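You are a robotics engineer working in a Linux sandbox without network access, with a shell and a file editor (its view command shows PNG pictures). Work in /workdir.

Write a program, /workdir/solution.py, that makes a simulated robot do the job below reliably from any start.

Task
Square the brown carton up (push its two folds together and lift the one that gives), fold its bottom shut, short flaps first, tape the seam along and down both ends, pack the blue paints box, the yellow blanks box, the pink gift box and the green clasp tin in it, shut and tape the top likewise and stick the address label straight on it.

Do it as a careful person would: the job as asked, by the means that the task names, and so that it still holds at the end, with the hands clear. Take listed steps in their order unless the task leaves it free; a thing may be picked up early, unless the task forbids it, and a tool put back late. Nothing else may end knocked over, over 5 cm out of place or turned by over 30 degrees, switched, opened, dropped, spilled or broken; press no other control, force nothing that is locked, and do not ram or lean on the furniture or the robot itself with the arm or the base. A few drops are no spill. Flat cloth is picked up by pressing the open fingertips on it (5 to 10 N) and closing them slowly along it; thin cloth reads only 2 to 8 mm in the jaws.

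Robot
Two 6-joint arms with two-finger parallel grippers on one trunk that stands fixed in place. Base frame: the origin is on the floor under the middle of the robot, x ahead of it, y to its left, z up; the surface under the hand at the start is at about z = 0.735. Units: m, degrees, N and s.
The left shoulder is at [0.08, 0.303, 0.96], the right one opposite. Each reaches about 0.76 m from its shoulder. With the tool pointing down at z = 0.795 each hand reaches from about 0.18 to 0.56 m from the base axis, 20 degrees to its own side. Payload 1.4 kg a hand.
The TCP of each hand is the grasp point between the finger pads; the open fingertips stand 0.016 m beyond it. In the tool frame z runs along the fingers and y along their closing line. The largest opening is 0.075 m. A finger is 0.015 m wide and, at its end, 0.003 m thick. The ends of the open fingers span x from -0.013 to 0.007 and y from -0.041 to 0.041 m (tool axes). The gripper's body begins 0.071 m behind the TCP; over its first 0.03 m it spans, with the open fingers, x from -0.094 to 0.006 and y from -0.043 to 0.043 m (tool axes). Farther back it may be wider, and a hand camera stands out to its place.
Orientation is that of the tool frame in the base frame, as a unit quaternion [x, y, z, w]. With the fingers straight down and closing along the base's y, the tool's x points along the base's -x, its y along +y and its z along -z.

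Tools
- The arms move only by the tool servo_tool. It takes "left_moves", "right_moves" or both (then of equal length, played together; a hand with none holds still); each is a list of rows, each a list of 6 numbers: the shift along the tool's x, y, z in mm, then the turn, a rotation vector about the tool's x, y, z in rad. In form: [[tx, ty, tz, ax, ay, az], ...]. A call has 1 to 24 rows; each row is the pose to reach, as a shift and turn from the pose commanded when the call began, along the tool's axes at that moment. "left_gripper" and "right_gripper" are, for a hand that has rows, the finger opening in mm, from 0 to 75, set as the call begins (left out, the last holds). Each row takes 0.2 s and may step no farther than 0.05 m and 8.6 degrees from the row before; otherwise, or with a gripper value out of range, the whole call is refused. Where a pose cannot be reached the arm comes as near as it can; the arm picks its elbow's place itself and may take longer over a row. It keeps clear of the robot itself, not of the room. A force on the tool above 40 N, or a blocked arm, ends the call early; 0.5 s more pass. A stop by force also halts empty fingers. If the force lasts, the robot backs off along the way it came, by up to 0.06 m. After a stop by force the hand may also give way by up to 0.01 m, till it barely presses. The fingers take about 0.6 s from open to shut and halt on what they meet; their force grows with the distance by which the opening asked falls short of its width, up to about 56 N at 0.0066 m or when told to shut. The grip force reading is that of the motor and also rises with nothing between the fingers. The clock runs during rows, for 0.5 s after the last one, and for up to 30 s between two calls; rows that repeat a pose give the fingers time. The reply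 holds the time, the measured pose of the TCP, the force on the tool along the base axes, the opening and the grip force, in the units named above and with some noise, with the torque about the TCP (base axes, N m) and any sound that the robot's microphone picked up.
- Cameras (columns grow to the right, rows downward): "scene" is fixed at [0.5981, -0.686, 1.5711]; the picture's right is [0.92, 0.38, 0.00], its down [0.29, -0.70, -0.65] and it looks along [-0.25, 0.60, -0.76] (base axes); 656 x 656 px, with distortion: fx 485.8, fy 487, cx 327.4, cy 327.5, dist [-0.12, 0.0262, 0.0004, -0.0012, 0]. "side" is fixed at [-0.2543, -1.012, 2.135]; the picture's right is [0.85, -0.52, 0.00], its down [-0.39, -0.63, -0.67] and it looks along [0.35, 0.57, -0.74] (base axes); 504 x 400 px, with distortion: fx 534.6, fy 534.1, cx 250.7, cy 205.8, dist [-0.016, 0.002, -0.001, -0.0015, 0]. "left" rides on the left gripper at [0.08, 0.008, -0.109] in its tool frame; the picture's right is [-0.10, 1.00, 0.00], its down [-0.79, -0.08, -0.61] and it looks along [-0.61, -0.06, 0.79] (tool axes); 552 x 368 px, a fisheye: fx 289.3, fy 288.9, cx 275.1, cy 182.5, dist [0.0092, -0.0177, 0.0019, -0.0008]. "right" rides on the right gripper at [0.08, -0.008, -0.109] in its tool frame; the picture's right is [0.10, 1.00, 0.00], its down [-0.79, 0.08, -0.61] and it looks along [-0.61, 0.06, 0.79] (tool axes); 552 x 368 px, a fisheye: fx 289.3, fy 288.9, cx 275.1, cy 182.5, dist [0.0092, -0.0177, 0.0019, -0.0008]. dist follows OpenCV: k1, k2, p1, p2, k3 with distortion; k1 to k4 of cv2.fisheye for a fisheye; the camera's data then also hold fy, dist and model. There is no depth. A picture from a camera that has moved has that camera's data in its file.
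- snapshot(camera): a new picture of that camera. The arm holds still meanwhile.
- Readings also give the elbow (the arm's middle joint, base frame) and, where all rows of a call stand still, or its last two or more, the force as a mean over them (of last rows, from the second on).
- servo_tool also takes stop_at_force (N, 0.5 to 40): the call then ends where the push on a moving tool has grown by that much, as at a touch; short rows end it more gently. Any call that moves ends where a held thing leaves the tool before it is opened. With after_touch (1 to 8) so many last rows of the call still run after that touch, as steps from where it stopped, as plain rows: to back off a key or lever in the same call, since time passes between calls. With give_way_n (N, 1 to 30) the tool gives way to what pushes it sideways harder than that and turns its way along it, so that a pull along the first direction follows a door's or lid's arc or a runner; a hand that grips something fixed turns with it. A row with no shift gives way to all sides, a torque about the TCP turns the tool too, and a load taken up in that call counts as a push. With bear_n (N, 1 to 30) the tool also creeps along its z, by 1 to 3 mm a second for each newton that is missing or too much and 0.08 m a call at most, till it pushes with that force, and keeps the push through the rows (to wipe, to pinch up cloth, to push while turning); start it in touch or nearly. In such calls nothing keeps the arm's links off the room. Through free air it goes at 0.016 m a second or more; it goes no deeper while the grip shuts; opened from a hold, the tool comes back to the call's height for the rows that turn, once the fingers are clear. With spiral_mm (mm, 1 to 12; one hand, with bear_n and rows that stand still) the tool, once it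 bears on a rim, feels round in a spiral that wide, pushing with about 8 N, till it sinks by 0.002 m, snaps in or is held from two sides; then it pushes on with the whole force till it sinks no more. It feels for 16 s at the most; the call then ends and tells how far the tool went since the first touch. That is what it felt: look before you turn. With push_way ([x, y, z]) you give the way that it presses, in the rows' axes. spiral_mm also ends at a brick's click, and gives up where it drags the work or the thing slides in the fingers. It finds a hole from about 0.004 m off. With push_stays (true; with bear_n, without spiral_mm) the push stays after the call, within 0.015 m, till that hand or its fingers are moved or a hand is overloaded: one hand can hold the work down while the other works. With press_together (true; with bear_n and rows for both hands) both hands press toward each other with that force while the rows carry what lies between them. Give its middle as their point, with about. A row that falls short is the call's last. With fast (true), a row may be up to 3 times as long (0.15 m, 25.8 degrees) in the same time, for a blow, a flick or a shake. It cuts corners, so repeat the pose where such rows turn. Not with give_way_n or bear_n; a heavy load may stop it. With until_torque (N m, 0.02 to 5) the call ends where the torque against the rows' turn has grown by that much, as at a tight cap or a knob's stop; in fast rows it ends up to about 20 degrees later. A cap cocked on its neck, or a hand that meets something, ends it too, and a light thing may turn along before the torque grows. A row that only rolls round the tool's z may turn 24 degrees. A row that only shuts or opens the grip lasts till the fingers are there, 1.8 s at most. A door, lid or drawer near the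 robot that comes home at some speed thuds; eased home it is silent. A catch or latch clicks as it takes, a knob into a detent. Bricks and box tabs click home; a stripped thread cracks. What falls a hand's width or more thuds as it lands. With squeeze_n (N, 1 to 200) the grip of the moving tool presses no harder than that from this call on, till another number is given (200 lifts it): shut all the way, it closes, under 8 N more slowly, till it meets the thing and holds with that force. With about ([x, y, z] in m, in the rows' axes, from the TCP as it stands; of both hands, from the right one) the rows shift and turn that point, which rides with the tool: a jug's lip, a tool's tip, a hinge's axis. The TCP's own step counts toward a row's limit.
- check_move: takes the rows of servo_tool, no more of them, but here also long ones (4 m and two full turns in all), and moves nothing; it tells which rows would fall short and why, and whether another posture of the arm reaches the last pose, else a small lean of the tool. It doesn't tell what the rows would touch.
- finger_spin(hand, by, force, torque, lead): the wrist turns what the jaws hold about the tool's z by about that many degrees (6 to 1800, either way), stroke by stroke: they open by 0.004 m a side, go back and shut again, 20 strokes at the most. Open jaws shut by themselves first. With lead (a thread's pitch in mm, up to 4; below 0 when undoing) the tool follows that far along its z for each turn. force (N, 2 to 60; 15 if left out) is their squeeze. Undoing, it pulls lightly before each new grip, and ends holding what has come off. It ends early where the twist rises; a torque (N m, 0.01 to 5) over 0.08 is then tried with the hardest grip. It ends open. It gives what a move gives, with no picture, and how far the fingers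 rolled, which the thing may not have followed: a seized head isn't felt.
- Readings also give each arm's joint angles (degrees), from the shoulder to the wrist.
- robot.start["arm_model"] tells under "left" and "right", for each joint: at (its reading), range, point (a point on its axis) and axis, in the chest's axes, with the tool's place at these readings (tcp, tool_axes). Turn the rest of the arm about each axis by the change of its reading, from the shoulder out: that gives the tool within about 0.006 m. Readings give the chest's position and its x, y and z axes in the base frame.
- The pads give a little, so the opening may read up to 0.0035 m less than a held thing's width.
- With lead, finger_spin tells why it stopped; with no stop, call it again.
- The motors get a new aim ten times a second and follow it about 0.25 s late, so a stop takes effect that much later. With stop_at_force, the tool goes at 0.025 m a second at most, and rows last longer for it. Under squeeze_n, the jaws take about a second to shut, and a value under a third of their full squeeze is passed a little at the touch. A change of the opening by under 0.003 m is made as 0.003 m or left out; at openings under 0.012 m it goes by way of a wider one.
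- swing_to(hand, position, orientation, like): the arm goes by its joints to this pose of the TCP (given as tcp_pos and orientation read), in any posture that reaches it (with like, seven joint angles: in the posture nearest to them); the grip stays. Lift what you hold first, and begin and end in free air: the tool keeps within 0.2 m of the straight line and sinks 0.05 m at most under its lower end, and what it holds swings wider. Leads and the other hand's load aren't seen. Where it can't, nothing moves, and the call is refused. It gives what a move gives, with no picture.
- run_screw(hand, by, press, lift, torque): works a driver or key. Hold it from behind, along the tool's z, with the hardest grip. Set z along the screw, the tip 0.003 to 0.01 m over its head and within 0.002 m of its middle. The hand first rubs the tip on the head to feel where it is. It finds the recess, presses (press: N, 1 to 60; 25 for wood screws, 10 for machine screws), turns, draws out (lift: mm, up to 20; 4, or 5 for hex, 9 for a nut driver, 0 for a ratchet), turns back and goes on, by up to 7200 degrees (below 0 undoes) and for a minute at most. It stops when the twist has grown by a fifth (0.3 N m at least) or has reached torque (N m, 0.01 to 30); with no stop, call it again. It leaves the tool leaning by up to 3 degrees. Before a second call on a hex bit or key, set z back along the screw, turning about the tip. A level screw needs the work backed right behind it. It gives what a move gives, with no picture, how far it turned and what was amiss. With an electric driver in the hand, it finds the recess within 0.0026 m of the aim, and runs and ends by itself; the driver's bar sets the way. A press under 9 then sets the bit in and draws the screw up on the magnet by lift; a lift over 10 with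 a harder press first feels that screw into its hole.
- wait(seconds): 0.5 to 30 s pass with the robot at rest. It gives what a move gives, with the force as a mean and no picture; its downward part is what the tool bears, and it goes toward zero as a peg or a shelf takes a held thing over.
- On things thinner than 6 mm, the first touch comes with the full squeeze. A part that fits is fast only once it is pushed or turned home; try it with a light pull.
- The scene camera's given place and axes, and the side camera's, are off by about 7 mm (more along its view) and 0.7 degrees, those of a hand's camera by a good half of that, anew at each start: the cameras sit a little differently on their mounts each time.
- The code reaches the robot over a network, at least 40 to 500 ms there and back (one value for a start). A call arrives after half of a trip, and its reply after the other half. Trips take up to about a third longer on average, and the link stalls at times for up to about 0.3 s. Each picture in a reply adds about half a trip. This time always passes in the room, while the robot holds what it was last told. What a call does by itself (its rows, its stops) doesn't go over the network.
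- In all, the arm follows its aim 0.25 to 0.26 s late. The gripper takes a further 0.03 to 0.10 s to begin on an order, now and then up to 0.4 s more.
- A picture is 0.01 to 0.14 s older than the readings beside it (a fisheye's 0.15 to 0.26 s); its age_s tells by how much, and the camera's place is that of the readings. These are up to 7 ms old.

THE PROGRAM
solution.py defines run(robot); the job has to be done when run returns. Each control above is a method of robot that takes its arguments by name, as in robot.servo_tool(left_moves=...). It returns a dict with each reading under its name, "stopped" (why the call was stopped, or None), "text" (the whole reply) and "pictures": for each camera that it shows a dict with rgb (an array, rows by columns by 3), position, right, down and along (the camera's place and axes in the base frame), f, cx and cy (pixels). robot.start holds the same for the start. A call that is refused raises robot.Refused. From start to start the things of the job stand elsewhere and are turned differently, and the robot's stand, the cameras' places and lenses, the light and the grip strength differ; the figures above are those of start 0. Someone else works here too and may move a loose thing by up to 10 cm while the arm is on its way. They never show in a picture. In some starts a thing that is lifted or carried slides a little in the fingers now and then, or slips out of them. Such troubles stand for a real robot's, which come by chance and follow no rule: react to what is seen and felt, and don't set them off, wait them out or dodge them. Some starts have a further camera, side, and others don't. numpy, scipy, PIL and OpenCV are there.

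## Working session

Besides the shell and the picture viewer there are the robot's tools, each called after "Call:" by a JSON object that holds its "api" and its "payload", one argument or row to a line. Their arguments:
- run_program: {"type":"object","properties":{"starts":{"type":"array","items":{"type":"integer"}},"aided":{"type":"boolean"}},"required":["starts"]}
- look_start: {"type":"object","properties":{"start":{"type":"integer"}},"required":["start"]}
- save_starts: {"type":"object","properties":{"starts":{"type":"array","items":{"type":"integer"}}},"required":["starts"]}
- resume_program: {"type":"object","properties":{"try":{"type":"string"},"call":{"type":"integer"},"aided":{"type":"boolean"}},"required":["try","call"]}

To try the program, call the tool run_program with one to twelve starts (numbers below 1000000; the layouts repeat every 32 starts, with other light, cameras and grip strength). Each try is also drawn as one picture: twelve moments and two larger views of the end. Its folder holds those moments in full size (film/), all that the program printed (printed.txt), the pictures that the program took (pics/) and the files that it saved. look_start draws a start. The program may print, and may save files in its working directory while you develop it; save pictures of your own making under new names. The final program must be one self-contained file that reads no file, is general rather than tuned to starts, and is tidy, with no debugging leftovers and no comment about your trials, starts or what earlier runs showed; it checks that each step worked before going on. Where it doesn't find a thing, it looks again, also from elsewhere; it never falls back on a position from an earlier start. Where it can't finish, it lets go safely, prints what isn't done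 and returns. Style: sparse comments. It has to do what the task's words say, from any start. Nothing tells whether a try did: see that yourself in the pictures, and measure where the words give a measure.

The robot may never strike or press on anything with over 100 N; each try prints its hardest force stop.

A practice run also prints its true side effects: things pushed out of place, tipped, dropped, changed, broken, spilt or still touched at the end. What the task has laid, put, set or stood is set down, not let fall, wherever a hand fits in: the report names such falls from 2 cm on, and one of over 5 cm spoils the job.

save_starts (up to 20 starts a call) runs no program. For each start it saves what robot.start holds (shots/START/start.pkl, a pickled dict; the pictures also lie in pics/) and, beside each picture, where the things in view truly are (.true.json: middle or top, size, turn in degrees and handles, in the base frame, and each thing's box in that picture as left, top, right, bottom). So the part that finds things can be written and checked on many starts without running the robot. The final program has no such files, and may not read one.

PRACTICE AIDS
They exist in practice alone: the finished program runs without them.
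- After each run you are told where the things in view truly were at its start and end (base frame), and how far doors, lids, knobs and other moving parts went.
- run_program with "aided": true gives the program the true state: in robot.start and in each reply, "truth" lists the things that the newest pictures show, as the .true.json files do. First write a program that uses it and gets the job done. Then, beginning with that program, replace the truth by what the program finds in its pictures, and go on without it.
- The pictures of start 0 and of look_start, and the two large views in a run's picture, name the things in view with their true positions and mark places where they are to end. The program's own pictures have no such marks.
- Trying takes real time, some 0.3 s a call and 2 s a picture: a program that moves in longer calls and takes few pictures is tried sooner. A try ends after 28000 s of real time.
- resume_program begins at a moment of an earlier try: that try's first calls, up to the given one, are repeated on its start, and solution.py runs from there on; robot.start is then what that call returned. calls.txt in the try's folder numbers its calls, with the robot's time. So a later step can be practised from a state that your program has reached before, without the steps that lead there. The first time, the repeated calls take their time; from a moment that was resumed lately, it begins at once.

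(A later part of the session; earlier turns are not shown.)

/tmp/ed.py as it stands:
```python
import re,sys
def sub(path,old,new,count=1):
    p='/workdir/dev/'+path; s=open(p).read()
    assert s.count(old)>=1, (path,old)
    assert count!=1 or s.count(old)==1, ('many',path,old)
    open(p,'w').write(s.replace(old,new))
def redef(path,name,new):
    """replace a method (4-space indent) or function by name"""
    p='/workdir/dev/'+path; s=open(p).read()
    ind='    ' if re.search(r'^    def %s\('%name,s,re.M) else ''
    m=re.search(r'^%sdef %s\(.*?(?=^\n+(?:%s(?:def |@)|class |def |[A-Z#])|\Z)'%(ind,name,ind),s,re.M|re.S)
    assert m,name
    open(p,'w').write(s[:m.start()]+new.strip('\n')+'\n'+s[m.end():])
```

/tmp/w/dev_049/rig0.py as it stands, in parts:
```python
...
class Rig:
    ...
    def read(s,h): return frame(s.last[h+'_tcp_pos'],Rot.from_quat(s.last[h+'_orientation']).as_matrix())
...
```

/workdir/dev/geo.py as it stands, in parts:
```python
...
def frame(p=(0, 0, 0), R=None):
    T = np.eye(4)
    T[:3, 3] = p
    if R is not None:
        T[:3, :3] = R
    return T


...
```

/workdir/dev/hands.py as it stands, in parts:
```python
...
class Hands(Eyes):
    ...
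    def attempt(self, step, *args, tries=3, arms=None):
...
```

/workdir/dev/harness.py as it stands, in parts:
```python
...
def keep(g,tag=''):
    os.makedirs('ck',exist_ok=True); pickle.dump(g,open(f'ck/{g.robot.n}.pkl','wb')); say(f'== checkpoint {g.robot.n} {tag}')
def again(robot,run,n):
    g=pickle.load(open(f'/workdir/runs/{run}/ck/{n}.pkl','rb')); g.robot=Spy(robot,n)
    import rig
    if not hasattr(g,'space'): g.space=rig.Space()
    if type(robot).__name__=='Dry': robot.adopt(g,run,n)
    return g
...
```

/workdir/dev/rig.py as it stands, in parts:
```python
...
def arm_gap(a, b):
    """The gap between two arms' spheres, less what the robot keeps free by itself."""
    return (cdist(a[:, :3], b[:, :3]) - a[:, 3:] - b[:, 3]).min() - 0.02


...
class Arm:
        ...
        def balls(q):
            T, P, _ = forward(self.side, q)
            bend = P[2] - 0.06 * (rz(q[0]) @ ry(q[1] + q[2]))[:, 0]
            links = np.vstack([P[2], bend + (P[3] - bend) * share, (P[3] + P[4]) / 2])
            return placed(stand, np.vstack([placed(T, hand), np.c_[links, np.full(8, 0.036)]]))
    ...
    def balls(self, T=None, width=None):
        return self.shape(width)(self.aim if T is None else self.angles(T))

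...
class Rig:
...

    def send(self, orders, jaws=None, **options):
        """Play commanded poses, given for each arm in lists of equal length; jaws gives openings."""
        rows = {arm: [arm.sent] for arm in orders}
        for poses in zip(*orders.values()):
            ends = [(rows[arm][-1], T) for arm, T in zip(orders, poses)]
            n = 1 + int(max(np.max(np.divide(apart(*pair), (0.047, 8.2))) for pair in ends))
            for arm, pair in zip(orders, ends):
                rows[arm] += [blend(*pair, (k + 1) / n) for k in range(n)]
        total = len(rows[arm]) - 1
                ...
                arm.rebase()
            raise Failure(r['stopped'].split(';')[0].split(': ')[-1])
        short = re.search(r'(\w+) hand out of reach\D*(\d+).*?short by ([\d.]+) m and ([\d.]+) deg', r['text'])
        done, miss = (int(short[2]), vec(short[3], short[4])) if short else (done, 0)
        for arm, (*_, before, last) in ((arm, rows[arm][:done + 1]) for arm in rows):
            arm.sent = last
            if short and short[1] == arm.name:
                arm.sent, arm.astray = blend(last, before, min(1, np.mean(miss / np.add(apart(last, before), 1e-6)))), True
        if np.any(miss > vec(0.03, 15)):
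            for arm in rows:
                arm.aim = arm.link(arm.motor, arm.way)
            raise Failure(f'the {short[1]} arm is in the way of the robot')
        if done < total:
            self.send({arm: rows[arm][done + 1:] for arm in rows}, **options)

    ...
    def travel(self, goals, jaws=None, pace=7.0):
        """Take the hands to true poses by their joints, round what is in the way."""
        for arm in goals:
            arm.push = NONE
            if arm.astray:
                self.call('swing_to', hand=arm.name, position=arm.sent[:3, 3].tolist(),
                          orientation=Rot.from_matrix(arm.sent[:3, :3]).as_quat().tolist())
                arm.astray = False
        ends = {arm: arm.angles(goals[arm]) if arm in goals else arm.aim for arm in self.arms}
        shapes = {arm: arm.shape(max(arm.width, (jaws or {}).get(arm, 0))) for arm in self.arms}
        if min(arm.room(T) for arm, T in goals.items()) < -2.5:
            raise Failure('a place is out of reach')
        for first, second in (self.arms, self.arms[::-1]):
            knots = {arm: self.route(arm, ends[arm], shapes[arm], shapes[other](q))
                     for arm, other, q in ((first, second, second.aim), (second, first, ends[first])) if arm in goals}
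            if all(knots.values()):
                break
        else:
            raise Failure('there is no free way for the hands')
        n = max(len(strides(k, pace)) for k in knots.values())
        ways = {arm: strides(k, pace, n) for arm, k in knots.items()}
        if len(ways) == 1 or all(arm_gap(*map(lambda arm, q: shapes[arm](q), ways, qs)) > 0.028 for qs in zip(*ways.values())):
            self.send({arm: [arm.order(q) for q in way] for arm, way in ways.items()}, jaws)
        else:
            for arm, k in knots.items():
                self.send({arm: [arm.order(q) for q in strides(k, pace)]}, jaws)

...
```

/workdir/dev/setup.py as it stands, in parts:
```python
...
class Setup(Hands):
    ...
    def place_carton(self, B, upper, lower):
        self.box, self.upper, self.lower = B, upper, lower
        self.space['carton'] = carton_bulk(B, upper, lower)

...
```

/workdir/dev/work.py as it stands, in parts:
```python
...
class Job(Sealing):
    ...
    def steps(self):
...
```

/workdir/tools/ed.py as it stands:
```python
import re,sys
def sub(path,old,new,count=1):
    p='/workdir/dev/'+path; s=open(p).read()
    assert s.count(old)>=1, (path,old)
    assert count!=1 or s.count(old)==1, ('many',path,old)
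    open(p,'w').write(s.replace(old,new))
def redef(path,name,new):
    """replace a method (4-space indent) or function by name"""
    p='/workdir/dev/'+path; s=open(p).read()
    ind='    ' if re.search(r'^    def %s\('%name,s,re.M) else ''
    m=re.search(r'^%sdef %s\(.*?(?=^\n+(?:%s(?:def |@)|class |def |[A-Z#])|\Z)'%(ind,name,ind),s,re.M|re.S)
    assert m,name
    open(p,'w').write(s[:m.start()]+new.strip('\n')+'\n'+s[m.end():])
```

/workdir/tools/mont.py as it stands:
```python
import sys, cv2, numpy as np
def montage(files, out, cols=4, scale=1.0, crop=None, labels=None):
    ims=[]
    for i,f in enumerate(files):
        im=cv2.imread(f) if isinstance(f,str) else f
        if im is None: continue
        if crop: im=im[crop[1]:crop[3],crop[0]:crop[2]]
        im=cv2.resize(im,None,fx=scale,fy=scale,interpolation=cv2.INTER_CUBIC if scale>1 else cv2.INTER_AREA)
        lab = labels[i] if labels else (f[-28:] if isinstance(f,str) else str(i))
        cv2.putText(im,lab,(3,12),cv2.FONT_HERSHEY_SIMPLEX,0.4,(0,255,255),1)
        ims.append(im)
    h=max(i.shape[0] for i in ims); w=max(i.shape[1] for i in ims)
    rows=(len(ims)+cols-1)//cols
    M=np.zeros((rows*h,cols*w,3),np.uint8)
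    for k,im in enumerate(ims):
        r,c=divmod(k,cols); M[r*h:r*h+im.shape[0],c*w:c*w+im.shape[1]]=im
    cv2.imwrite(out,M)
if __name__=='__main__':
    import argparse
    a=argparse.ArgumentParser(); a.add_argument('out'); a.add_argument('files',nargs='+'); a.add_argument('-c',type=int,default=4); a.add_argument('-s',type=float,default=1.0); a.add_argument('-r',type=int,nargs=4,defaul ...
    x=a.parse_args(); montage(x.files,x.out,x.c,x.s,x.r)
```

```bash
cd /workdir; cat > tools/lg.sh <<'E'
#!/bin/bash
# lg.sh RUN [from-pattern] [width]
f=$(ls -d /workdir/runs/${1}*/ | head -1)log.txt
sed -n "/${2:-.}/,\$p" $f | grep -v "^  File\|^    \|^$\|^Traceback\|^rig.Fail\|^During" | sed -E 's/ (bwk|lw|rw|lbf|rbf)=[0-9.]+//g; s/np.float64//g; s/  +/ /g; s/\. / /g; s/\.\]/]/g; s/\[ /[/g; s/ t90//' | cut -c1-${3:-190}
E
chmod +x tools/lg.sh; tools/lg.sh 063
```

```text
193 carton [0.436 -0.009] [114 2 91 93 -5 0] 0.83/141 shown 0.99 | C[0.504, 0.021, 0.861] y115 bbfk=-5.1
194 carton [0.436 -0.009] [114 2 91 94 -5 0] 0.85/144 shown 0.99 | C[0.504, 0.021, 0.861] y115 bbfk=-5.1
200 pinch l lag [1 -3 -0] P [-0 1 1] r lag [-1 -0 0] P [2 1 -1] C[0.502, 0.019, 0.861] y114 bbfk=-5.1
203 4 l lag [4 -1 -3] P [-5 -0 -0] r lag [1 3 2] P [3 1 -1] C[0.507, 0.022, 0.861] y115 t87 bbfk=14.5 fbf=4.7
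205 6 l lag [4 -1 -3] P [-7 -1 -0] r lag [2 1 2] P [3 1 1] C[0.507, 0.022, 0.861] y115 t87 bbfk=15 fbf=4.7
207 8 l lag [3 -1 -3] P [-8 -2 -1] r lag [4 3 6] P [5 2 1] C[0.507, 0.022, 0.861] y115 t87 bbfk=16 fbf=4.8
209 40 l lag [5 -1 -2] P [-4 1 1] r lag [2 2 12] P [5 3 -5] C[0.51, 0.023, 0.861] y115 bbfk=30.8
211 65 l lag [6 -1 -3] P [-3 1 1] r lag [4 4 13] P [2 1 -5] C[0.51, 0.023, 0.861] y115 bbfk=56.3
213 90 l lag [6 0 -2] P [-2 2 1] r lag [7 6 13] P [0 0 -5] C[0.51, 0.023, 0.861] y115 bbfk=81.3
216 twist l lag [2 -0 -1] P [-3 2 1] C[0.502, 0.024, 0.861] y115 bbfk=90.6 btfk=5 fbf=37.6
219 carton [0.436 -0.008] [114 0 90 90 90 26] 0.97/111 shown 0.74 | C[0.502, 0.023, 0.861] y115 bbfk=90.6 btfk=5.1 fbf=24.2
220 42 l lag [5 0 1] P [-3 0 -2] r lag [1 1 1] P [2 1 -12] C[0.498, 0.022, 0.861] y115 bbfk=90.6 btfk=8.2 fbf=35.7
222 57 l lag [8 2 6] P [-2 -2 -5] r lag [2 0 1] P [1 1 -12] C[0.498, 0.022, 0.861] y115 bbfk=90.6 btfk=8.2 fbf=45.3
224 73 l lag [13 3 10] P [-1 -2 -8] r lag [1 1 0] P [0 0 -12] C[0.498, 0.022, 0.861] y115 bbfk=90.6 btfk=8.2 fbf=58.4
226 90 l lag [7 3 5] P [-1 -1 -9] r lag [0 1 0] P [-0 -0 -12] C[0.498, 0.022, 0.861] y115 bbfk=90.6 btfk=7.8 fbf=89.4
231 hold l lag [6 -7 -0] P [-1 1 -14] C[0.501, 0.023, 0.861] y115 bbfk=90.6 fbf=90.6
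236 saw gun [0.309 -0.38 -79.774] 0.90/113 err [-4 0.3 -0.8]
240 took gun 0.0217 [-0 0.001 -0.001]
== checkpoint 241 gun
242 carton [0.434 -0.009] [114 0 90 90 90 90] 0.96/127 shown 0.90 | C[0.501, 0.023, 0.861] y115 bbfk=90.6 fbf=90.3
245 roll [-153.75 -45 112 0 0 ] at [-149 6 -50] P [0 -0.9 -0.2] TRUE [-149 8 -51] tilt 114
247 roll [-123.75 -45 112 1 0 ] at [-123 -1 -43] P [0.7 0.9 0.3] TRUE [-123 3 -46] tilt 112
249 roll [-115.75 -45 112 1 0 ] at [-122 -5 -41] P [1.3 0.9 0.3] TRUE [-123 -2 -44] tilt 111
251 roll [-129.75 -56 112 0 0 ] at [-130 2 -59] P [0.2 -0.2 0.1] TRUE [-127 4 -60] tilt 113
253 roll [-123.75 -52 112 2 0 ] at [-124 -3 -49] P [2.1 0 -0.8] TRUE [-123 3 -51] tilt 114
 [255] servo_tool None ['heard: rip']
255 roll [-123.75 -46 112 5.5 0.5 ] at [-121 -2 -44] P [4.9 1 0.4] rip TRUE [-123 3 -46] tilt 113
 [257] servo_tool None ['heard: rip']
257 roll [-123.75 -12 112 5.5 0.5 ] at [-120 -4 -5] P [4.6 1.4 0.5] rip TRUE [-123 -2 -8] tilt 113
 [259] servo_tool None ['heard: rip']
259 roll [-121.75 2 112 3.5 0.5 ] at [-89 3 16] P [-1.4 3.4 1.3] rip TRUE [-90 10 13] tilt 117
261 roll [-89.153 12 112 0.5 -2 ] at [-77 3 13] P [-0.3 -0.7 -3 ] TRUE [-76 8 13] tilt 116
 [263] servo_tool None ['heard: rip']
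263 roll [-84.153 12 112 0.5 -5.5 ] at [-76 2 12] P [-0.4 0.3 -5.4] rip TRUE [-76 6 11] tilt 115
 [265] servo_tool None ['heard: rip, rip']
265 roll [-20 12 100 0.5 -5.5] at [-17 1 11] P [0.1 -0 -5.2] rip, rip TRUE [-19 6 11] tilt 101
 [270] servo_tool None ['heard: rip, rip']
270 roll [55 12 90 0.5 -5.5] at [58 2 12] P [0.3 -0.5 -5.6] rip, rip TRUE [57 3 11] tilt 91
 [272] servo_tool None ['heard: rip']
272 roll [58 12 115 0 -3] at [50 -2 11] P [1.8 -1.9 -4.3] rip TRUE [50 3 10] tilt 114
274 roll [58 12 126 0 -3] at [53 -3 11] P [0.1 0.6 -2.6] TRUE [55 -1 12] tilt 127
 [276] servo_tool None ['heard: snap']
276 roll [35 90 110 0 0] at [41 -10 117] P [0.6 -1.4 -2.8] snap TRUE [39 -1 112] tilt 112
289 saw gun [0.305 -0.382 -79.693] 0.84/102 err [-8 -0.3 -0.7]
292 carton [0.434 -0.007] [114 0 90 90 89 89] 0.95/138 shown 0.99 | C[0.502, 0.024, 0.861] y115 bbfk=90.5 fbf=90.5
== checkpoint 292 strip
293 carton [0.434 -0.007] [114 0 90 90 89 89] 0.92/133 shown 0.99 | C[0.502, 0.024, 0.861] y115 bbfk=90.5 fbf=90.5
297 clasp l lag [1 -2 -1] P [1 -4 1] r lag [-1 2 0] P [-2 4 0] C[0.502, 0.024, 0.861] y115 bbfk=90.5 fbf=90.5
301 turned l lag [2 2 -1] P [-4 -4 1] r lag [3 5 1] P [2 2 2] C[0.482, -0.053, 0.862] y43 bbfk=90.5 fbf=90.4
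306 carton [0.431 0.002] [43 1 90 90 89 89] 0.89/124 shown 0.99 | C[0.482, -0.054, 0.861] y44 bbfk=90.5 fbf=90.4
 [308] servo_tool None ['right hand out of reach, approached as far as the arm can: row 6 (row 6: the arm would meet the other arm; short by 0.005 m and 4.0 degrees)', 'the right forearm lea
 [309] servo_tool None ['right hand out of reach, approached as far as the arm can: row 1 (row 1: the arm would meet the other arm; short by 0.007 m and 5.0 degrees)']
 [310] servo_tool None ['right hand out of reach, approached as far as the arm can: row 1 (row 1: the arm would meet the other arm; short by 0.006 m and 5.0 degrees)']
 [311] servo_tool None ['right hand out of reach, approached as far as the arm can: row 1 (row 1: the arm would meet the other arm; short by 0.006 m and 5.0 degrees)']
 [312] servo_tool None ['right hand out of reach, approached as far as the arm can: row 1 (row 1: the arm would meet the other arm; short by 0.006 m and 5.0 degrees)']
 [313] servo_tool None ['right hand out of reach, approached as far as the arm can: row 1 (row 1: the arm would meet the other arm; short by 0.006 m and 5.0 degrees)']
 [314] servo_tool None ['right hand out of reach, approached as far as the arm can: row 1 (row 1: the arm would meet the other arm; short by 0.006 m and 5.0 degrees)']
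 [315] servo_tool None ['right hand out of reach, approached as far as the arm can: row 1 (row 1: the arm would meet the other arm; short by 0.006 m and 5.0 degrees)']
 [316] servo_tool None ['right hand out of reach, approached as far as the arm can: row 1 (row 1: the arm would meet the other arm; short by 0.006 m and 5.0 degrees)']
 [317] servo_tool None ['right hand out of reach, approached as far as the arm can: row 1 (row 1: the arm would meet the other arm; short by 0.006 m and 5.0 degrees)']
 [318] servo_tool None ['right hand out of reach, approached as far as the arm can: row 1 (row 1: the arm would meet the other arm; short by 0.006 m and 5.0 degrees)']
 [319] servo_tool None ['right hand out of reach, approached as far as the arm can: row 1 (row 1: the arm would meet the other arm; short by 0.006 m and 5.0 degrees)']
 [320] servo_tool None ['right hand out of reach, approached as far as the arm can: row 1 (row 1: the arm would meet the other arm; short by 0.005 m and 5.0 degrees)']
 [321] servo_tool None ['right hand out of reach, approached as far as the arm can: row 1 (row 1: the arm would meet the other arm; short by 0.005 m and 5.0 degrees)']
 [322] servo_tool None ['right hand out of reach, approached as far as the arm can: row 1 (row 1: the arm would meet the other arm; short by 0.006 m and 5.0 degrees)']
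 [323] servo_tool None ['right hand out of reach, approached as far as the arm can: row 1 (row 1: the arm would meet the other arm; short by 0.006 m and 5.0 degrees)']
 [324] servo_tool None ['right hand out of reach, approached as far as the arm can: row 1 (row 1: the arm would meet the other arm; short by 0.005 m and 5.0 degrees)']
 [325] servo_tool None ['right hand out of reach, approached as far as the arm can: row 1 (row 1: the arm would meet the other arm; short by 0.006 m and 5.0 degrees)']
 [326] servo_tool None ['right hand out of reach, approached as far as the arm can: row 1 (row 1: the arm would meet the other arm; short by 0.005 m and 5.0 degrees)']
 [327] servo_tool None ['right hand out of reach, approached as far as the arm can: row 1 (row 1: the arm would meet the other arm; short by 0.005 m and 5.0 degrees)']
 [328] servo_tool None ['right hand out of reach, approached as far as the arm can: row 1 (row 1: the arm would meet the other arm; short by 0.005 m and 5.0 degrees)']
 [329] servo_tool None ['right hand out of reach, approached as far as the arm can: row 1 (row 1: the arm would meet the other arm; short by 0.006 m and 5.0 degrees)']
 [330] servo_tool None ['right hand out of reach, approached as far as the arm can: row 1 (row 1: the arm would meet the other arm; short by 0.005 m and 5.0 degrees)']
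 [331] servo_tool None ['right hand out of reach, approached as far as the arm can: row 1 (row 1: the arm would meet the other arm; short by 0.006 m and 5.0 degrees)']
 [332] servo_tool None ['right hand out of reach, approached as far as the arm can: row 1 (row 1: the arm would meet the other arm; short by 0.005 m and 5.0 degrees)']
 [333] servo_tool None ['right hand out of reach, approached as far as the arm can: row 1 (row 1: the arm would meet the other arm; short by 0.005 m and 5.0 degrees)']
 [334] servo_tool None ['right hand out of reach, approached as far as the arm can: row 1 (row 1: the arm would meet the other arm; short by 0.006 m and 5.0 degrees)']
 [335] servo_tool None ['right hand out of reach, approached as far as the arm can: row 1 (row 1: the arm would meet the other arm; short by 0.005 m and 5.0 degrees)']
 [336] servo_tool None ['right hand out of reach, approached as far as the arm can: row 1 (row 1: the arm would meet the other arm; short by 0.005 m and 5.0 degrees)']
 [337] servo_tool None ['right hand out of reach, approached as far as the arm can: row 1 (row 1: the arm would meet the other arm; short by 0.006 m and 5.0 degrees)']
 [338] servo_tool None ['right hand out of reach, approached as far as the arm can: row 1 (row 1: the arm would meet the other arm; short by 0.006 m and 5.0 degrees)']
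 [339] servo_tool None ['right hand out of reach, approached as far as the arm can: row 1 (row 1: the arm would meet the other arm; short by 0.005 m and 5.0 degrees)']
 [340] servo_tool None ['right hand out of reach, approached as far as the arm can: row 1 (row 1: the arm would meet the other arm; short by 0.006 m and 5.0 degrees)']
 [341] servo_tool None ['right hand out of reach, approached as far as the arm can: row 1 (row 1: the arm would meet the other arm; short by 0.005 m and 5.0 degrees)']
 [342] servo_tool None ['right hand out of reach, approached as far as the arm can: row 1 (row 1: the arm would meet the other arm; short by 0.005 m and 5.0 degrees)']
 [343] servo_tool None ['right hand out of reach, approached as far as the arm can: row 1 (row 1: the arm would meet the other arm; short by 0.005 m and 5.0 degrees)']
 [344] servo_tool None ['right hand out of reach, approached as far as the arm can: row 1 (row 1: the arm would meet the other arm; short by 0.005 m and 5.0 degrees)']
 [345] servo_tool None ['right hand out of reach, approached as far as the arm can: row 1 (row 1: the arm would meet the other arm; short by 0.005 m and 5.0 degrees)']
 [346] servo_tool None ['right hand out of reach, approached as far as the arm can: row 1 (row 1: the arm would meet the other arm; short by 0.005 m and 5.0 degrees)']
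 [347] servo_tool None ['right hand out of reach, approached as far as the arm can: row 1 (row 1: the arm would meet the other arm; short by 0.005 m and 5.0 degrees)']
 [348] servo_tool None ['right hand out of reach, approached as far as the arm can: row 1 (row 1: the arm would meet the other arm; short by 0.005 m and 5.0 degrees)']
 [349] servo_tool None ['right hand out of reach, approached as far as the arm can: row 1 (row 1: the arm would meet the other arm; short by 0.005 m and 5.0 degrees)']
 [350] servo_tool None ['right hand out of reach, approached as far as the arm can: row 1 (row 1: the arm would meet the other arm; short by 0.005 m and 5.0 degrees)']
 [351] servo_tool None ['right hand out of reach, approached as far as the arm can: row 1 (row 1: the arm would meet the other arm; short by 0.006 m and 5.0 degrees)']
 [352] servo_tool None ['right hand out of reach, approached as far as the arm can: row 1 (row 1: the arm would meet the other arm; short by 0.006 m and 5.0 degrees)']
 [353] servo_tool None ['right hand out of reach, approached as far as the arm can: row 1 (row 1: the arm would meet the other arm; short by 0.005 m and 5.0 degrees)']
 [354] servo_tool None ['right hand out of reach, approached as far as the arm can: row 1 (row 1: the arm would meet the other arm; short by 0.006 m and 5.0 degrees)']
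 [355] servo_tool None ['right hand out of reach, approached as far as the arm can: row 1 (row 1: the arm would meet the other arm; short by 0.006 m and 5.0 degrees)']
 [356] servo_tool None ['right hand out of reach, approached as far as the arm can: row 1 (row 1: the arm would meet the other arm; short by 0.005 m and 5.0 degrees)']
 [357] servo_tool None ['right hand out of reach, approached as far as the arm can: row 1 (row 1: the arm would meet the other arm; short by 0.006 m and 5.0 degrees)']
 [358] servo_tool None ['right hand out of reach, approached as far as the arm can: row 1 (row 1: the arm would meet the other arm; short by 0.005 m and 5.0 degrees)']
 [359] servo_tool None ['right hand out of reach, approached as far as the arm can: row 1 (row 1: the arm would meet the other arm; short by 0.005 m and 5.0 degrees)']
 [360] servo_tool None ['right hand out of reach, approached as far as the arm can: row 1 (row 1: the arm would meet the other arm; short by 0.005 m and 5.0 degrees)']
 [361] servo_tool None ['right hand out of reach, approached as far as the arm can: row 1 (row 1: the arm would meet the other arm; short by 0.005 m and 5.0 degrees)']
 [362] servo_tool None ['right hand out of reach, approached as far as the arm can: row 1 (row 1: the arm would meet the other arm; short by 0.006 m and 5.0 degrees)']
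 [363] servo_tool None ['right hand out of reach, approached as far as the arm can: row 1 (row 1: the arm would meet the other arm; short by 0.006 m and 5.0 degrees)']
 [364] servo_tool None ['right hand out of reach, approached as far as the arm can: row 1 (row 1: the arm would meet the other arm; short by 0.005 m and 5.0 degrees)']
 [365] servo_tool None ['right hand out of reach, approached as far as the arm can: row 1 (row 1: the arm would meet the other arm; short by 0.005 m and 5.0 degrees)']
 [366] servo_tool None ['right hand out of reach, approached as far as the arm can: row 1 (row 1: the arm would meet the other arm; short by 0.006 m and 5.0 degrees)']
 [367] servo_tool None ['right hand out of reach, approached as far as the arm can: row 1 (row 1: the arm would meet the other arm; short by 0.005 m and 5.0 degrees)']
 [368] servo_tool None ['right hand out of reach, approached as far as the arm can: row 1 (row 1: the arm would meet the other arm; short by 0.005 m and 5.0 degrees)']
 [369] servo_tool None ['right hand out of reach, approached as far as the arm can: row 1 (row 1: the arm would meet the other arm; short by 0.005 m and 5.0 degrees)']
 [370] servo_tool None ['right hand out of reach, approached as far as the arm can: row 1 (row 1: the arm would meet the other arm; short by 0.006 m and 5.0 degrees)']
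 [371] servo_tool None ['right hand out of reach, approached as far as the arm can: row 1 (row 1: the arm would meet the other arm; short by 0.005 m and 5.0 degrees)']
< truncated lines 115-549 >
...hand out of reach, approached as far as the arm can: row 1 (row 1: the arm would meet the other arm; short by 0.008 m and 4.0 degrees)']
 [817] servo_tool None ['right hand out of reach, approached as far as the arm can: row 1 (row 1: the arm would meet the other arm; short by 0.009 m and 4.0 degrees)']
 [818] servo_tool None ['right hand out of reach, approached as far as the arm can: row 1 (row 1: the arm would meet the other arm; short by 0.008 m and 4.0 degrees)']
 [819] servo_tool None ['right hand out of reach, approached as far as the arm can: row 1 (row 1: the arm would meet the other arm; short by 0.008 m and 4.0 degrees)']
 [820] servo_tool None ['right hand out of reach, approached as far as the arm can: row 1 (row 1: the arm would meet the other arm; short by 0.007 m and 4.0 degrees)']
 [821] servo_tool None ['right hand out of reach, approached as far as the arm can: row 1 (row 1: the arm would meet the other arm; short by 0.015 m and 8.0 degrees)']
 [822] servo_tool None ['right hand out of reach, approached as far as the arm can: row 1 (row 1: the arm would meet the other arm; short by 0.01 m and 7.0 degrees)']
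 [823] servo_tool None ['right hand out of reach, approached as far as the arm can: row 1 (row 1: the arm would meet the other arm; short by 0.01 m and 7.0 degrees)']
 [824] servo_tool None ['right hand out of reach, approached as far as the arm can: row 1 (row 1: the arm would meet the other arm; short by 0.01 m and 7.0 degrees)']
 [825] servo_tool None ['right hand out of reach, approached as far as the arm can: row 1 (row 1: the arm would meet the other arm; short by 0.01 m and 7.0 degrees)']
 [826] servo_tool None ['right hand out of reach, approached as far as the arm can: row 1 (row 1: the arm would meet the other arm; short by 0.011 m and 7.0 degrees)']
 [827] servo_tool None ['right hand out of reach, approached as far as the arm can: row 1 (row 1: the arm would meet the other arm; short by 0.01 m and 7.0 degrees)']
 [828] servo_tool None ['right hand out of reach, approached as far as the arm can: row 1 (row 1: the arm would meet the other arm; short by 0.01 m and 7.0 degrees)']
 [829] servo_tool None ['right hand out of reach, approached as far as the arm can: row 1 (row 1: the arm would meet the other arm; short by 0.01 m and 7.0 degrees)']
 [830] servo_tool None ['right hand out of reach, approached as far as the arm can: row 1 (row 1: the arm would meet the other arm; short by 0.01 m and 7.0 degrees)']
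 [831] servo_tool None ['right hand out of reach, approached as far as the arm can: row 1 (row 1: the arm would meet the other arm; short by 0.01 m and 7.0 degrees)']
 [832] servo_tool None ['right hand out of reach, approached as far as the arm can: row 1 (row 1: the arm would meet the other arm; short by 0.01 m and 7.0 degrees)']
 [833] servo_tool None ['right hand out of reach, approached as far as the arm can: row 1 (row 1: the arm would meet the other arm; short by 0.01 m and 7.0 degrees)']
 [834] servo_tool None ['right hand out of reach, approached as far as the arm can: row 1 (row 1: the arm would meet the other arm; short by 0.01 m and 7.0 degrees)']
 [835] servo_tool None ['right hand out of reach, approached as far as the arm can: row 1 (row 1: the arm would meet the other arm; short by 0.01 m and 7.0 degrees)']
 [836] servo_tool None ['right hand out of reach, approached as far as the arm can: row 1 (row 1: the arm would meet the other arm; short by 0.011 m and 7.0 degrees)']
 [837] servo_tool None ['right hand out of reach, approached as far as the arm can: row 1 (row 1: the arm would meet the other arm; short by 0.01 m and 7.0 degrees)']
 [838] servo_tool None ['right hand out of reach, approached as far as the arm can: row 1 (row 1: the arm would meet the other arm; short by 0.01 m and 7.0 degrees)']
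 [839] servo_tool None ['right hand out of reach, approached as far as the arm can: row 1 (row 1: the arm would meet the other arm; short by 0.011 m and 7.0 degrees)']
 [840] servo_tool None ['right hand out of reach, approached as far as the arm can: row 1 (row 1: the arm would meet the other arm; short by 0.011 m and 7.0 degrees)']
 [841] servo_tool None ['right hand out of reach, approached as far as the arm can: row 1 (row 1: the arm would meet the other arm; short by 0.01 m and 7.0 degrees)']
 [842] servo_tool None ['right hand out of reach, approached as far as the arm can: row 1 (row 1: the arm would meet the other arm; short by 0.01 m and 7.0 degrees)']
 [843] servo_tool None ['right hand out of reach, approached as far as the arm can: row 1 (row 1: the arm would meet the other arm; short by 0.01 m and 7.0 degrees)']
 [844] servo_tool None ['right hand out of reach, approached as far as the arm can: row 1 (row 1: the arm would meet the other arm; short by 0.01 m and 7.0 degrees)']
 [845] servo_tool None ['right hand out of reach, approached as far as the arm can: row 1 (row 1: the arm would meet the other arm; short by 0.01 m and 7.0 degrees)']
 [846] servo_tool None ['right hand out of reach, approached as far as the arm can: row 1 (row 1: the arm would meet the other arm; short by 0.01 m and 7.0 degrees)']
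 [847] servo_tool None ['right hand out of reach, approached as far as the arm can: row 1 (row 1: the arm would meet the other arm; short by 0.01 m and 7.0 degrees)']
 [848] servo_tool None ['right hand out of reach, approached as far as the arm can: row 1 (row 1: the arm would meet the other arm; short by 0.01 m and 7.0 degrees)']
 [849] servo_tool None ['right hand out of reach, approached as far as the arm can: row 1 (row 1: the arm would meet the other arm; short by 0.01 m and 7.0 degrees)']
 [850] servo_tool None ['right hand out of reach, approached as far as the arm can: row 1 (row 1: the arm would meet the other arm; short by 0.01 m and 7.0 degrees)']
 [851] servo_tool None ['right hand out of reach, approached as far as the arm can: row 1 (row 1: the arm would meet the other arm; short by 0.011 m and 7.0 degrees)']
 [852] servo_tool None ['right hand out of reach, approached as far as the arm can: row 1 (row 1: the arm would meet the other arm; short by 0.011 m and 7.0 degrees)']
 [853] servo_tool None ['right hand out of reach, approached as far as the arm can: row 1 (row 1: the arm would meet the other arm; short by 0.01 m and 7.0 degrees)']
 [854] servo_tool None ['right hand out of reach, approached as far as the arm can: row 1 (row 1: the arm would meet the other arm; short by 0.009 m and 7.0 degrees)']
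 [855] servo_tool None ['right hand out of reach, approached as far as the arm can: row 1 (row 1: the arm would meet the other arm; short by 0.01 m and 7.0 degrees)']
 [856] servo_tool None ['right hand out of reach, approached as far as the arm can: row 1 (row 1: the arm would meet the other arm; short by 0.009 m and 7.0 degrees)']
 [857] servo_tool None ['right hand out of reach, approached as far as the arm can: row 1 (row 1: the arm would meet the other arm; short by 0.01 m and 7.0 degrees)']
 [858] servo_tool None ['right hand out of reach, approached as far as the arm can: row 1 (row 1: the arm would meet the other arm; short by 0.01 m and 7.0 degrees)']
 [859] servo_tool None ['right hand out of reach, approached as far as the arm can: row 1 (row 1: the arm would meet the other arm; short by 0.011 m and 7.0 degrees)']
 [860] servo_tool None ['right hand out of reach, approached as far as the arm can: row 1 (row 1: the arm would meet the other arm; short by 0.009 m and 7.0 degrees)']
 [861] servo_tool None ['right hand out of reach, approached as far as the arm can: row 1 (row 1: the arm would meet the other arm; short by 0.01 m and 7.0 degrees)']
 [862] servo_tool None ['right hand out of reach, approached as far as the arm can: row 1 (row 1: the arm would meet the other arm; short by 0.01 m and 7.0 degrees)']
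 [863] servo_tool None ['right hand out of reach, approached as far as the arm can: row 1 (row 1: the arm would meet the other arm; short by 0.01 m and 7.0 degrees)']
 [864] servo_tool None ['right hand out of reach, approached as far as the arm can: row 1 (row 1: the arm would meet the other arm; short by 0.01 m and 7.0 degrees)']
 [865] servo_tool None ['right hand out of reach, approached as far as the arm can: row 1 (row 1: the arm would meet the other arm; short by 0.01 m and 7.0 degrees)']
 [866] servo_tool None ['right hand out of reach, approached as far as the arm can: row 1 (row 1: the arm would meet the other arm; short by 0.01 m and 7.0 degrees)']
 [867] servo_tool None ['right hand out of reach, approached as far as the arm can: row 1 (row 1: the arm would meet the other arm; short by 0.01 m and 7.0 degrees)']
 [868] servo_tool None ['right hand out of reach, approached as far as the arm can: row 1 (row 1: the arm would meet the other arm; short by 0.008 m and 7.0 degrees)']
 [869] servo_tool None ['right hand out of reach, approached as far as the arm can: row 1 (row 1: the arm would meet the other arm; short by 0.009 m and 6.0 degrees)']
 [870] servo_tool None ['right hand out of reach, approached as far as the arm can: row 1 (row 1: the arm would meet the other arm; short by 0.009 m and 6.0 degrees)']
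 [871] servo_tool None ['right hand out of reach, approached as far as the arm can: row 1 (row 1: the arm would meet the other arm; short by 0.009 m and 6.0 degrees)']
 [872] servo_tool None ['right hand out of reach, approached as far as the arm can: row 1 (row 1: the arm would meet the other arm; short by 0.009 m and 6.0 degrees)']
 [873] servo_tool None ['right hand out of reach, approached as far as the arm can: row 1 (row 1: the arm would meet the other arm; short by 0.009 m and 6.0 degrees)']
 [874] servo_tool None ['right hand out of reach, approached as far as the arm can: row 1 (row 1: the arm would meet the other arm; short by 0.009 m and 6.0 degrees)']
 [875] servo_tool None ['right hand out of reach, approached as far as the arm can: row 1 (row 1: the arm would meet the other arm; short by 0.008 m and 6.0 degrees)']
 [876] servo_tool None ['right hand out of reach, approached as far as the arm can: row 1 (row 1: the arm would meet the other arm; short by 0.008 m and 6.0 degrees)']
 [877] servo_tool None ['right hand out of reach, approached as far as the arm can: row 1 (row 1: the arm would meet the other arm; short by 0.009 m and 6.0 degrees)']
 [878] servo_tool None ['right hand out of reach, approached as far as the arm can: row 1 (row 1: the arm would meet the other arm; short by 0.009 m and 6.0 degrees)']
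 [879] servo_tool None ['right hand out of reach, approached as far as the arm can: row 1 (row 1: the arm would meet the other arm; short by 0.009 m and 6.0 degrees)']
 [880] servo_tool None ['right hand out of reach, approached as far as the arm can: row 1 (row 1: the arm would meet the other arm; short by 0.008 m and 6.0 degrees)']
 [881] servo_tool None ['right hand out of reach, approached as far as the arm can: row 1 (row 1: the arm would meet the other arm; short by 0.009 m and 6.0 degrees)']
 [882] servo_tool None ['right hand out of reach, approached as far as the arm can: row 1 (row 1: the arm would meet the other arm; short by 0.008 m and 6.0 degrees)']
 [883] servo_tool None ['right hand out of reach, approached as far as the arm can: row 1 (row 1: the arm would meet the other arm; short by 0.009 m and 6.0 degrees)']
 [884] servo_tool None ['right hand out of reach, approached as far as the arm can: row 1 (row 1: the arm would meet the other arm; short by 0.008 m and 6.0 degrees)']
 [885] servo_tool None ['right hand out of reach, approached as far as the arm can: row 1 (row 1: the arm would meet the other arm; short by 0.008 m and 6.0 degrees)']
 [886] servo_tool None ['right hand out of reach, approached as far as the arm can: row 1 (row 1: the arm would meet the other arm; short by 0.008 m and 6.0 degrees)']
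 [887] servo_tool None ['right hand out of reach, approached as far as the arm can: row 1 (row 1: the arm would meet the other arm; short by 0.009 m and 6.0 degrees)']
 [888] servo_tool None ['right hand out of reach, approached as far as the arm can: row 1 (row 1: the arm would meet the other arm; short by 0.008 m and 6.0 degrees)']
 [889] servo_tool None ['right hand out of reach, approached as far as the arm can: row 1 (row 1: the arm would meet the other arm; short by 0.008 m and 6.0 degrees)']
 [890] servo_tool None ['right hand out of reach, approached as far as the arm can: row 1 (row 1: the arm would meet the other arm; short by 0.008 m and 6.0 degrees)']
 [891] servo_tool None ['right hand out of reach, approached as far as the arm can: row 1 (row 1: the arm would meet the other arm; short by 0.008 m and 6.0 degrees)']
 [892] servo_tool None ['right hand out of reach, approached as far as the arm can: row 1 (row 1: the arm would meet the other arm; short by 0.009 m and 6.0 degrees)']
 [893] servo_tool None ['right hand out of reach, approached as far as the arm can: row 1 (row 1: the arm would meet the other arm; short by 0.008 m and 6.0 degrees)']
 [894] servo_tool None ['right hand out of reach, approached as far as the arm can: row 1 (row 1: the arm would meet the other arm; short by 0.008 m and 6.0 degrees)']
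 [895] servo_tool None ['right hand out of reach, approached as far as the arm can: row 1 (row 1: the arm would meet the other arm; short by 0.009 m and 6.0 degrees)']
 [896] servo_tool None ['right hand out of reach, approached as far as the arm can: row 1 (row 1: the arm would meet the other arm; short by 0.009 m and 6.0 degrees)']
 [897] servo_tool None ['right hand out of reach, approached as far as the arm can: row 1 (row 1: the arm would meet the other arm; short by 0.008 m and 6.0 degrees)']
 [898] servo_tool None ['right hand out of reach, approached as far as the arm can: row 1 (row 1: the arm would meet the other arm; short by 0.008 m and 6.0 degrees)']
 [899] servo_tool None ['right hand out of reach, approached as far as the arm can: row 1 (row 1: the arm would meet the other arm; short by 0.008 m and 6.0 degrees)']
 [900] servo_tool None ['right hand out of reach, approached as far as the arm can: row 1 (row 1: the arm would meet the other arm; short by 0.008 m and 6.0 degrees)']
 [901] servo_tool None ['right hand out of reach, approached as far as the arm can: row 1 (row 1: the arm would meet the other arm; short by 0.009 m and 6.0 degrees)']
 [902] servo_tool None ['right hand out of reach, approached as far as the arm can: row 1 (row 1: the arm would meet the other arm; short by 0.008 m and 6.0 degrees)']
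 [903] servo_tool None ['right hand out of reach, approached as far as the arm can: row 1 (row 1: the arm would meet the other arm; short by 0.008 m and 6.0 degrees)']
 [904] servo_tool None ['right hand out of reach, approached as far as the arm can: row 1 (row 1: the arm would meet the other arm; short by 0.008 m and 6.0 degrees)']
RecursionError: maximum recursion depth exceeded
real time 891
```

```bash
cd /workdir; sed -i 's/| cut -c1-${3:-190}/| awk '"'"'\/out of reach\/{if(++k>2)next} !\/out of reach\/{k=0} {print}'"'"' | cut -c1-${3:-190} | head -${4:-90}/' tools/lg.sh; cat tools/lg.sh; grep "\[308\]" runs/063_start58/log.txt; grep "^30[6-8] " runs/063_start58/trace.txt | cut -c1-200 | head; tail -3 runs/063_start58/trace.txt | cut -c1-200; grep -v "servo_tool None" runs/063_start58/log.txt | sed -n '/^306/,$p' | head -20 | cut -c1-200; grep -n "send\|move" runs/063_start58/log.txt | head -5
```

```text
#!/bin/bash
# lg.sh RUN [from-pattern] [width]
f=$(ls -d /workdir/runs/${1}*/ | head -1)log.txt
sed -n "/${2:-.}/,\$p" $f | grep -v "^  File\|^    \|^$\|^Traceback\|^rig.Fail\|^During" | sed -E 's/ (bwk|lw|rw|lbf|rbf)=[0-9.]+//g; s/np.float64//g; s/  +/ /g; s/\. / /g; s/\.\]/]/g; s/\[ /[/g; s/ t90//' | awk '/out of reach/{if(++k>2)next} !/out of reach/{k=0} {print}' | cut -c1-${3:-190} | head -${4:-90}
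  [308] servo_tool None ['right hand out of reach, approached as far as the arm can: row 6 (row 6: the arm would meet the other arm; short by 0.005 m and 4.0 degrees)', 'the right forearm leant on something, up to 4 N']
307 307 set_straight/turn_carton/travel l 15 ok q [-47.   4. 108.  50.  35. -90.] dq [-0.1  0.4 -0.4  0.4 -0.8  1.6] push [0. 0. 0.] P [0.6 0.2 0.4] F [ 2.8 -3.2  2. ] w 0.0
308 400 set_straight/turn_carton/travel r 22 ok q [ 15.  37.  67.  54.  38. -29.] dq [-1.2 -3.9  6.8 -5.  -0.3  1.8] push [0. 0. 0.] P [-2.6  0.9  1.1] F [-5.4 -1.2 -2.8] w 0.0
411 411 set_straight/turn_carton/move l 3 ok q [-17.  40.  60.  56. -31.  18.] dq [ 0.1  0.2  0.5 -2.   0.2 -0.1] push [0. 0. 0.] P [-1.5  0.7  0.9] F [-7.6  0.4 -1.7] w 0.0
411 411 set_straight/turn_carton/move r 3 ok q [ 51.  -0. 115.  43. -37.  82.] dq [ 0.9 -1.4  1.3 -0.5 -2.1  2.9] push [0. 0. 0.] P [ 2.9  0.2 -4.8] F [ 0.3 -1.  -2.1] w 0.0
414 414 set_straight/turn_carton/travel l 15 ok q [-49.   0. 112.  54.  36. -96.] dq [ 3.   2.8 -3.9 -0.8 -5.1  9.5] push [0. 0. 0.] P [-1.8 -0.4  1.7] F [ 4.4 -2.9  2.6] w 0.0
306 carton [0.431 0.002] [43.  1. 90. 90. 89. 89.] 0.89/124 shown 0.99 | C[0.482, -0.054, 0.861] y44 t90 bbfk=90.5 bwk=90.4 fbf=90.4 lbf=92.6 lw=89.6 rbf=92.7 rw=89.6
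403 clasp l lag [ 2. -2.  2.] P [ 4. -3. -1.] r lag [-6. -5.  3.] P [-6.  2.  4.] C[0.484, -0.056, 0.861] y44 t90 bbfk=90.4 bwk=90.4 fbf=90.4 lbf=92.6 lw=89.6 rbf=92.6 rw=89.6
407 turned l lag [ 2. -3. -1.] P [-4. -2.  1.] r lag [4. 1. 3.] P [ 4.  3. -2.] C[0.38, -0.058, 0.861] y-43 t90 bbfk=90.4 bwk=90.4 fbf=90.4 lbf=92.6 lw=89.6 rbf=92.6 rw=89.6
412 carton [ 0.435 -0.004] [-44.   1.  90.  90.  89.  89.] 0.92/145 shown 0.99 | C[0.38, -0.058, 0.861] y-43 t90 bbfk=90.4 bwk=90.4 fbf=90.4 lbf=92.6 lw=89.6 rbf=92.6 rw=89.6
Traceback (most recent call last):
  File "/workdir/dev/harness.py", line 75, in run
    try: f(robot)
         ~^^^^^^^
  File "solution.py", line 7, in run
    g.attempt(g.set_straight, SEAM - 180)
    ~~~~~~~~~^^^^^^^^^^^^^^^^^^^^^^^^^^^^
  File "/workdir/dev/hands.py", line 22, in attempt
    return step(*args)
  File "/workdir/dev/seal.py", line 95, in set_straight
    self.turn_carton(yaw)
    ~~~~~~~~~~~~~~~~^^^^^
  File "/workdir/dev/seal.py", line 74, in turn_carton
    self.travel(clasp(0, 0.03, 0.06), {arm: 0 for arm in self.arms})
    ~~~~~~~~~~~^^^^^^^^^^^^^^^^^^^^^^^^^^^^^^^^^^^^^^^^^^^^^^^^^^^^^
  File "/workdir/dev/rig.py", line 355, in travel
654:    self.send({arm: [arm.order(q) for q in strides(k, pace)]}, jaws)
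656:  File "/workdir/dev/harness.py", line 84, in send
659:  File "/workdir/dev/rig.py", line 268, in send
660:    self.send({arm: rows[arm][done + 1:] for arm in rows}, **options)
662:  File "/workdir/dev/harness.py", line 84, in send
```

```bash
cd /workdir; cat > /tmp/e1.py <<'E'
exec(open('/workdir/tools/ed.py').read())
sub('rig.py',"def send(self, orders, jaws=None, **options):","def send(self, orders, jaws=None, patience=4, **options):")
sub('rig.py',"if np.any(miss > vec(0.03, 15)):","if np.any(miss > vec(0.03, 15)) or not patience:")
sub('rig.py',"for arm in rows}, **options)","for arm in rows}, patience=patience - bool(short), **options)")
sub('rig.py',"        for first, second in (self.arms, self.arms[::-1]):\n","        for first, second in sorted((self.arms, self.arms[::-1]), key=lambda pair: -arm_gap(shapes[pair[0]](ends[pair[0]]), pair[1].balls())):\n")
E
python3 /tmp/e1.py; python3 tools/mont.py /tmp/m.png runs/063_start58/snaps/0292_scene.png runs/063_start58/snaps/0306_scene.png runs/063_start58/snaps/0412_scene.png -c 3 -r 220 130 460 370 -s 1.7; ls runs/063_start58/ck
```

```text
241.pkl
292.pkl
```

View /tmp/m.png

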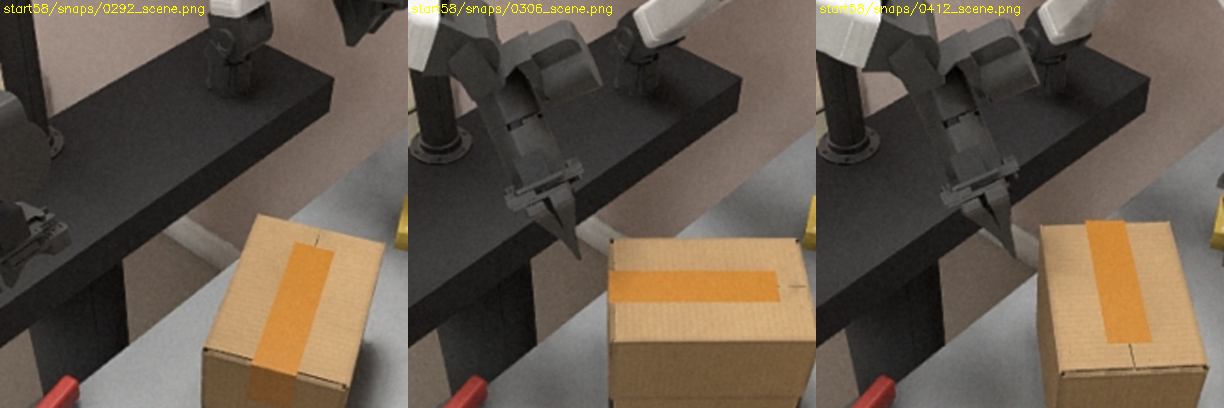

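```bash
cd /workdir; cat > solution.py <<'E'
import sys; sys.path.insert(0,'/workdir/dev')
from work import *; from harness import *
@guarded
def run(robot):
    g=again(robot,'063_start58',292); g.robot.peeking=1
    g.attempt(g.set_straight, SEAM - 180)
    g.place_carton(g.box @ frame(R=rz(180)), SHUT, g.lower); keep(g,'round')
    g.attempt(g.tape_end, -0.02,tries=1); keep(g,'sealed')
    for k,(w,f) in enumerate(g.steps()):
        if k>3: say('#####',w); f(); keep(g,w)
E
```

```text
(no output)
```

Call:
{"api": "resume_program", "payload": {
  "try": "063_start58",
  "call": 292,
  "aided": true
}}

```text
start 58: the program ran to its end; ended at 1131 s after 545 calls; force stops 2, the hardest at 57 N; side effects: none; picture: runs/064_start58/film.png
truly, at the start (base frame, m): blue paints box middle [0.368, 0.474, 0.754], turned -3.0 degrees; brown carton inside top [0.384, 0.145, 0.813], turned -100.0 degrees; yellow blanks box middle [0.394, 0.348, 0.752], turned 116.0 degrees; pink gift box middle [0.612, 0.247, 0.749], turned -141.0 degrees; green clasp tin middle [0.389, -0.404, 0.752], turned 13.0 degrees; address label middle [0.556, 0.392, 0.81], turned -94.0 degrees; brown carton back bottom flap middle [0.314, 0.005, 0.746], turned to 0.0 degrees (shut 90.0, open 0.0); brown carton left bottom flap middle [0.351, 0.187, 0.743], turned to 0.0 degrees (shut 90.0, open 0.0); brown carton front bottom flap middle [0.341, 0.153, 0.737], turned to 0.0 degrees (shut 90.0, open 0.0); brown carton back wall middle [0.402, -0.01, 0.746], turned to 178.0 degrees (shut 90.0, open 0.0); brown carton right wall middle [0.396, -0.045, 0.739], turned to 2.0 degrees (shut 90.0, open 0.0); brown carton left wall middle [0.434, 0.172, 0.743], turned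 to 2.0 degrees (shut 90.0, open 0.0); brown carton back top flap middle [0.489, -0.026, 0.746], turned to 0.0 degrees (shut 90.0, open 0.0); brown carton right top flap middle [0.479, -0.059, 0.739], turned to -0.0 degrees (shut 90.0, open 0.0); brown carton left top flap middle [0.518, 0.157, 0.743], turned to 0.0 degrees (shut 90.0, open 0.0); brown carton front top flap middle [0.516, 0.122, 0.737], turned to 0.0 degrees (shut 90.0, open 0.0)
truly, at the end (base frame, m): brown carton middle [0.354, -0.031, 0.787], turned 114.0 degrees; brown carton inside top [0.425, 0.0, 0.743], turned 114.0 degrees; yellow blanks box middle [0.366, 0.041, 0.759], turned -65.0 degrees; pink gift box middle [0.372, 0.043, 0.79], turned -65.0 degrees; address label middle [0.451, 0.016, 0.84], turned -156.0 degrees; red tape gun middle [0.424, -0.277, 0.764], turned 7.0 degrees; brown carton right top flap middle [0.395, 0.068, 0.834], turned to 89.9 degrees (shut 90.0, open 0.0); brown carton right wall middle [0.38, 0.103, 0.787], turned to 89.6 degrees (shut 90.0, open 0.0); brown carton left top flap middle [0.454, -0.067, 0.832], turned to 93.1 degrees (shut 90.0, open 0.0); brown carton front top flap middle [0.389, -0.015, 0.838], turned to 90.2 degrees (shut 90.0, open 0.0); brown carton left wall middle [0.47, -0.102, 0.787], turned to 89.6 degrees (shut 90.0, open 0.0); brown carton back top flap middle [0.46, 0.017, 0.838], turned to 90.2 degrees (shut 90.0, open 0.0); brown carton right bottom flap middle [0.395, 0.068, 0.74], turned to 89.7 degrees (shut 90.0, open 0.0); brown carton left bottom flap middle [0.454, -0.067, 0.74], turned to 89.7 degrees (shut 90.0, open 0.0); label feeder middle [0.582, 0.39, 0.772], turned -94.0 degrees; brown carton front bottom flap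 middle [0.389, -0.015, 0.737], turned to 90.0 degrees (shut 90.0, open 0.0)
truly, parts that move: brown carton back bottom flap turns from 90 (shut) to 0 (open) degrees: 0 at the start, -5.1 to 90.6 on the way, 90 at the end; brown carton left bottom flap turns from 90 (shut) to 0 (open) degrees: 0 at the start, 0 to 94.5 on the way, 89.7 at the end; brown carton front bottom flap turns from 90 (shut) to 0 (open) degrees: 0 at the start, -1.4 to 90.6 on the way, 90 at the end; brown carton back wall turns from 90 (shut) to 0 (open) degrees: 178 at the start, 90.4 to 178 on the way, 90.4 at the end; brown carton right wall turns from 90 (shut) to 0 (open) degrees: 2 at the start, 2 to 89.6 on the way, 89.6 at the end; brown carton left wall turns from 90 (shut) to 0 (open) degrees: 2 at the start, 2 to 89.6 on the way, 89.6 at the end; brown carton back top flap turns from 90 (shut) to 0 (open) degrees: 0 at the start, -1.2 to 90.3 on the way, 90.2 at the end; brown carton right top flap turns from 90 (shut) to 0 (open) degrees: -0 at the start, -0 to 108.9 on the way, 89.9 at the end
```

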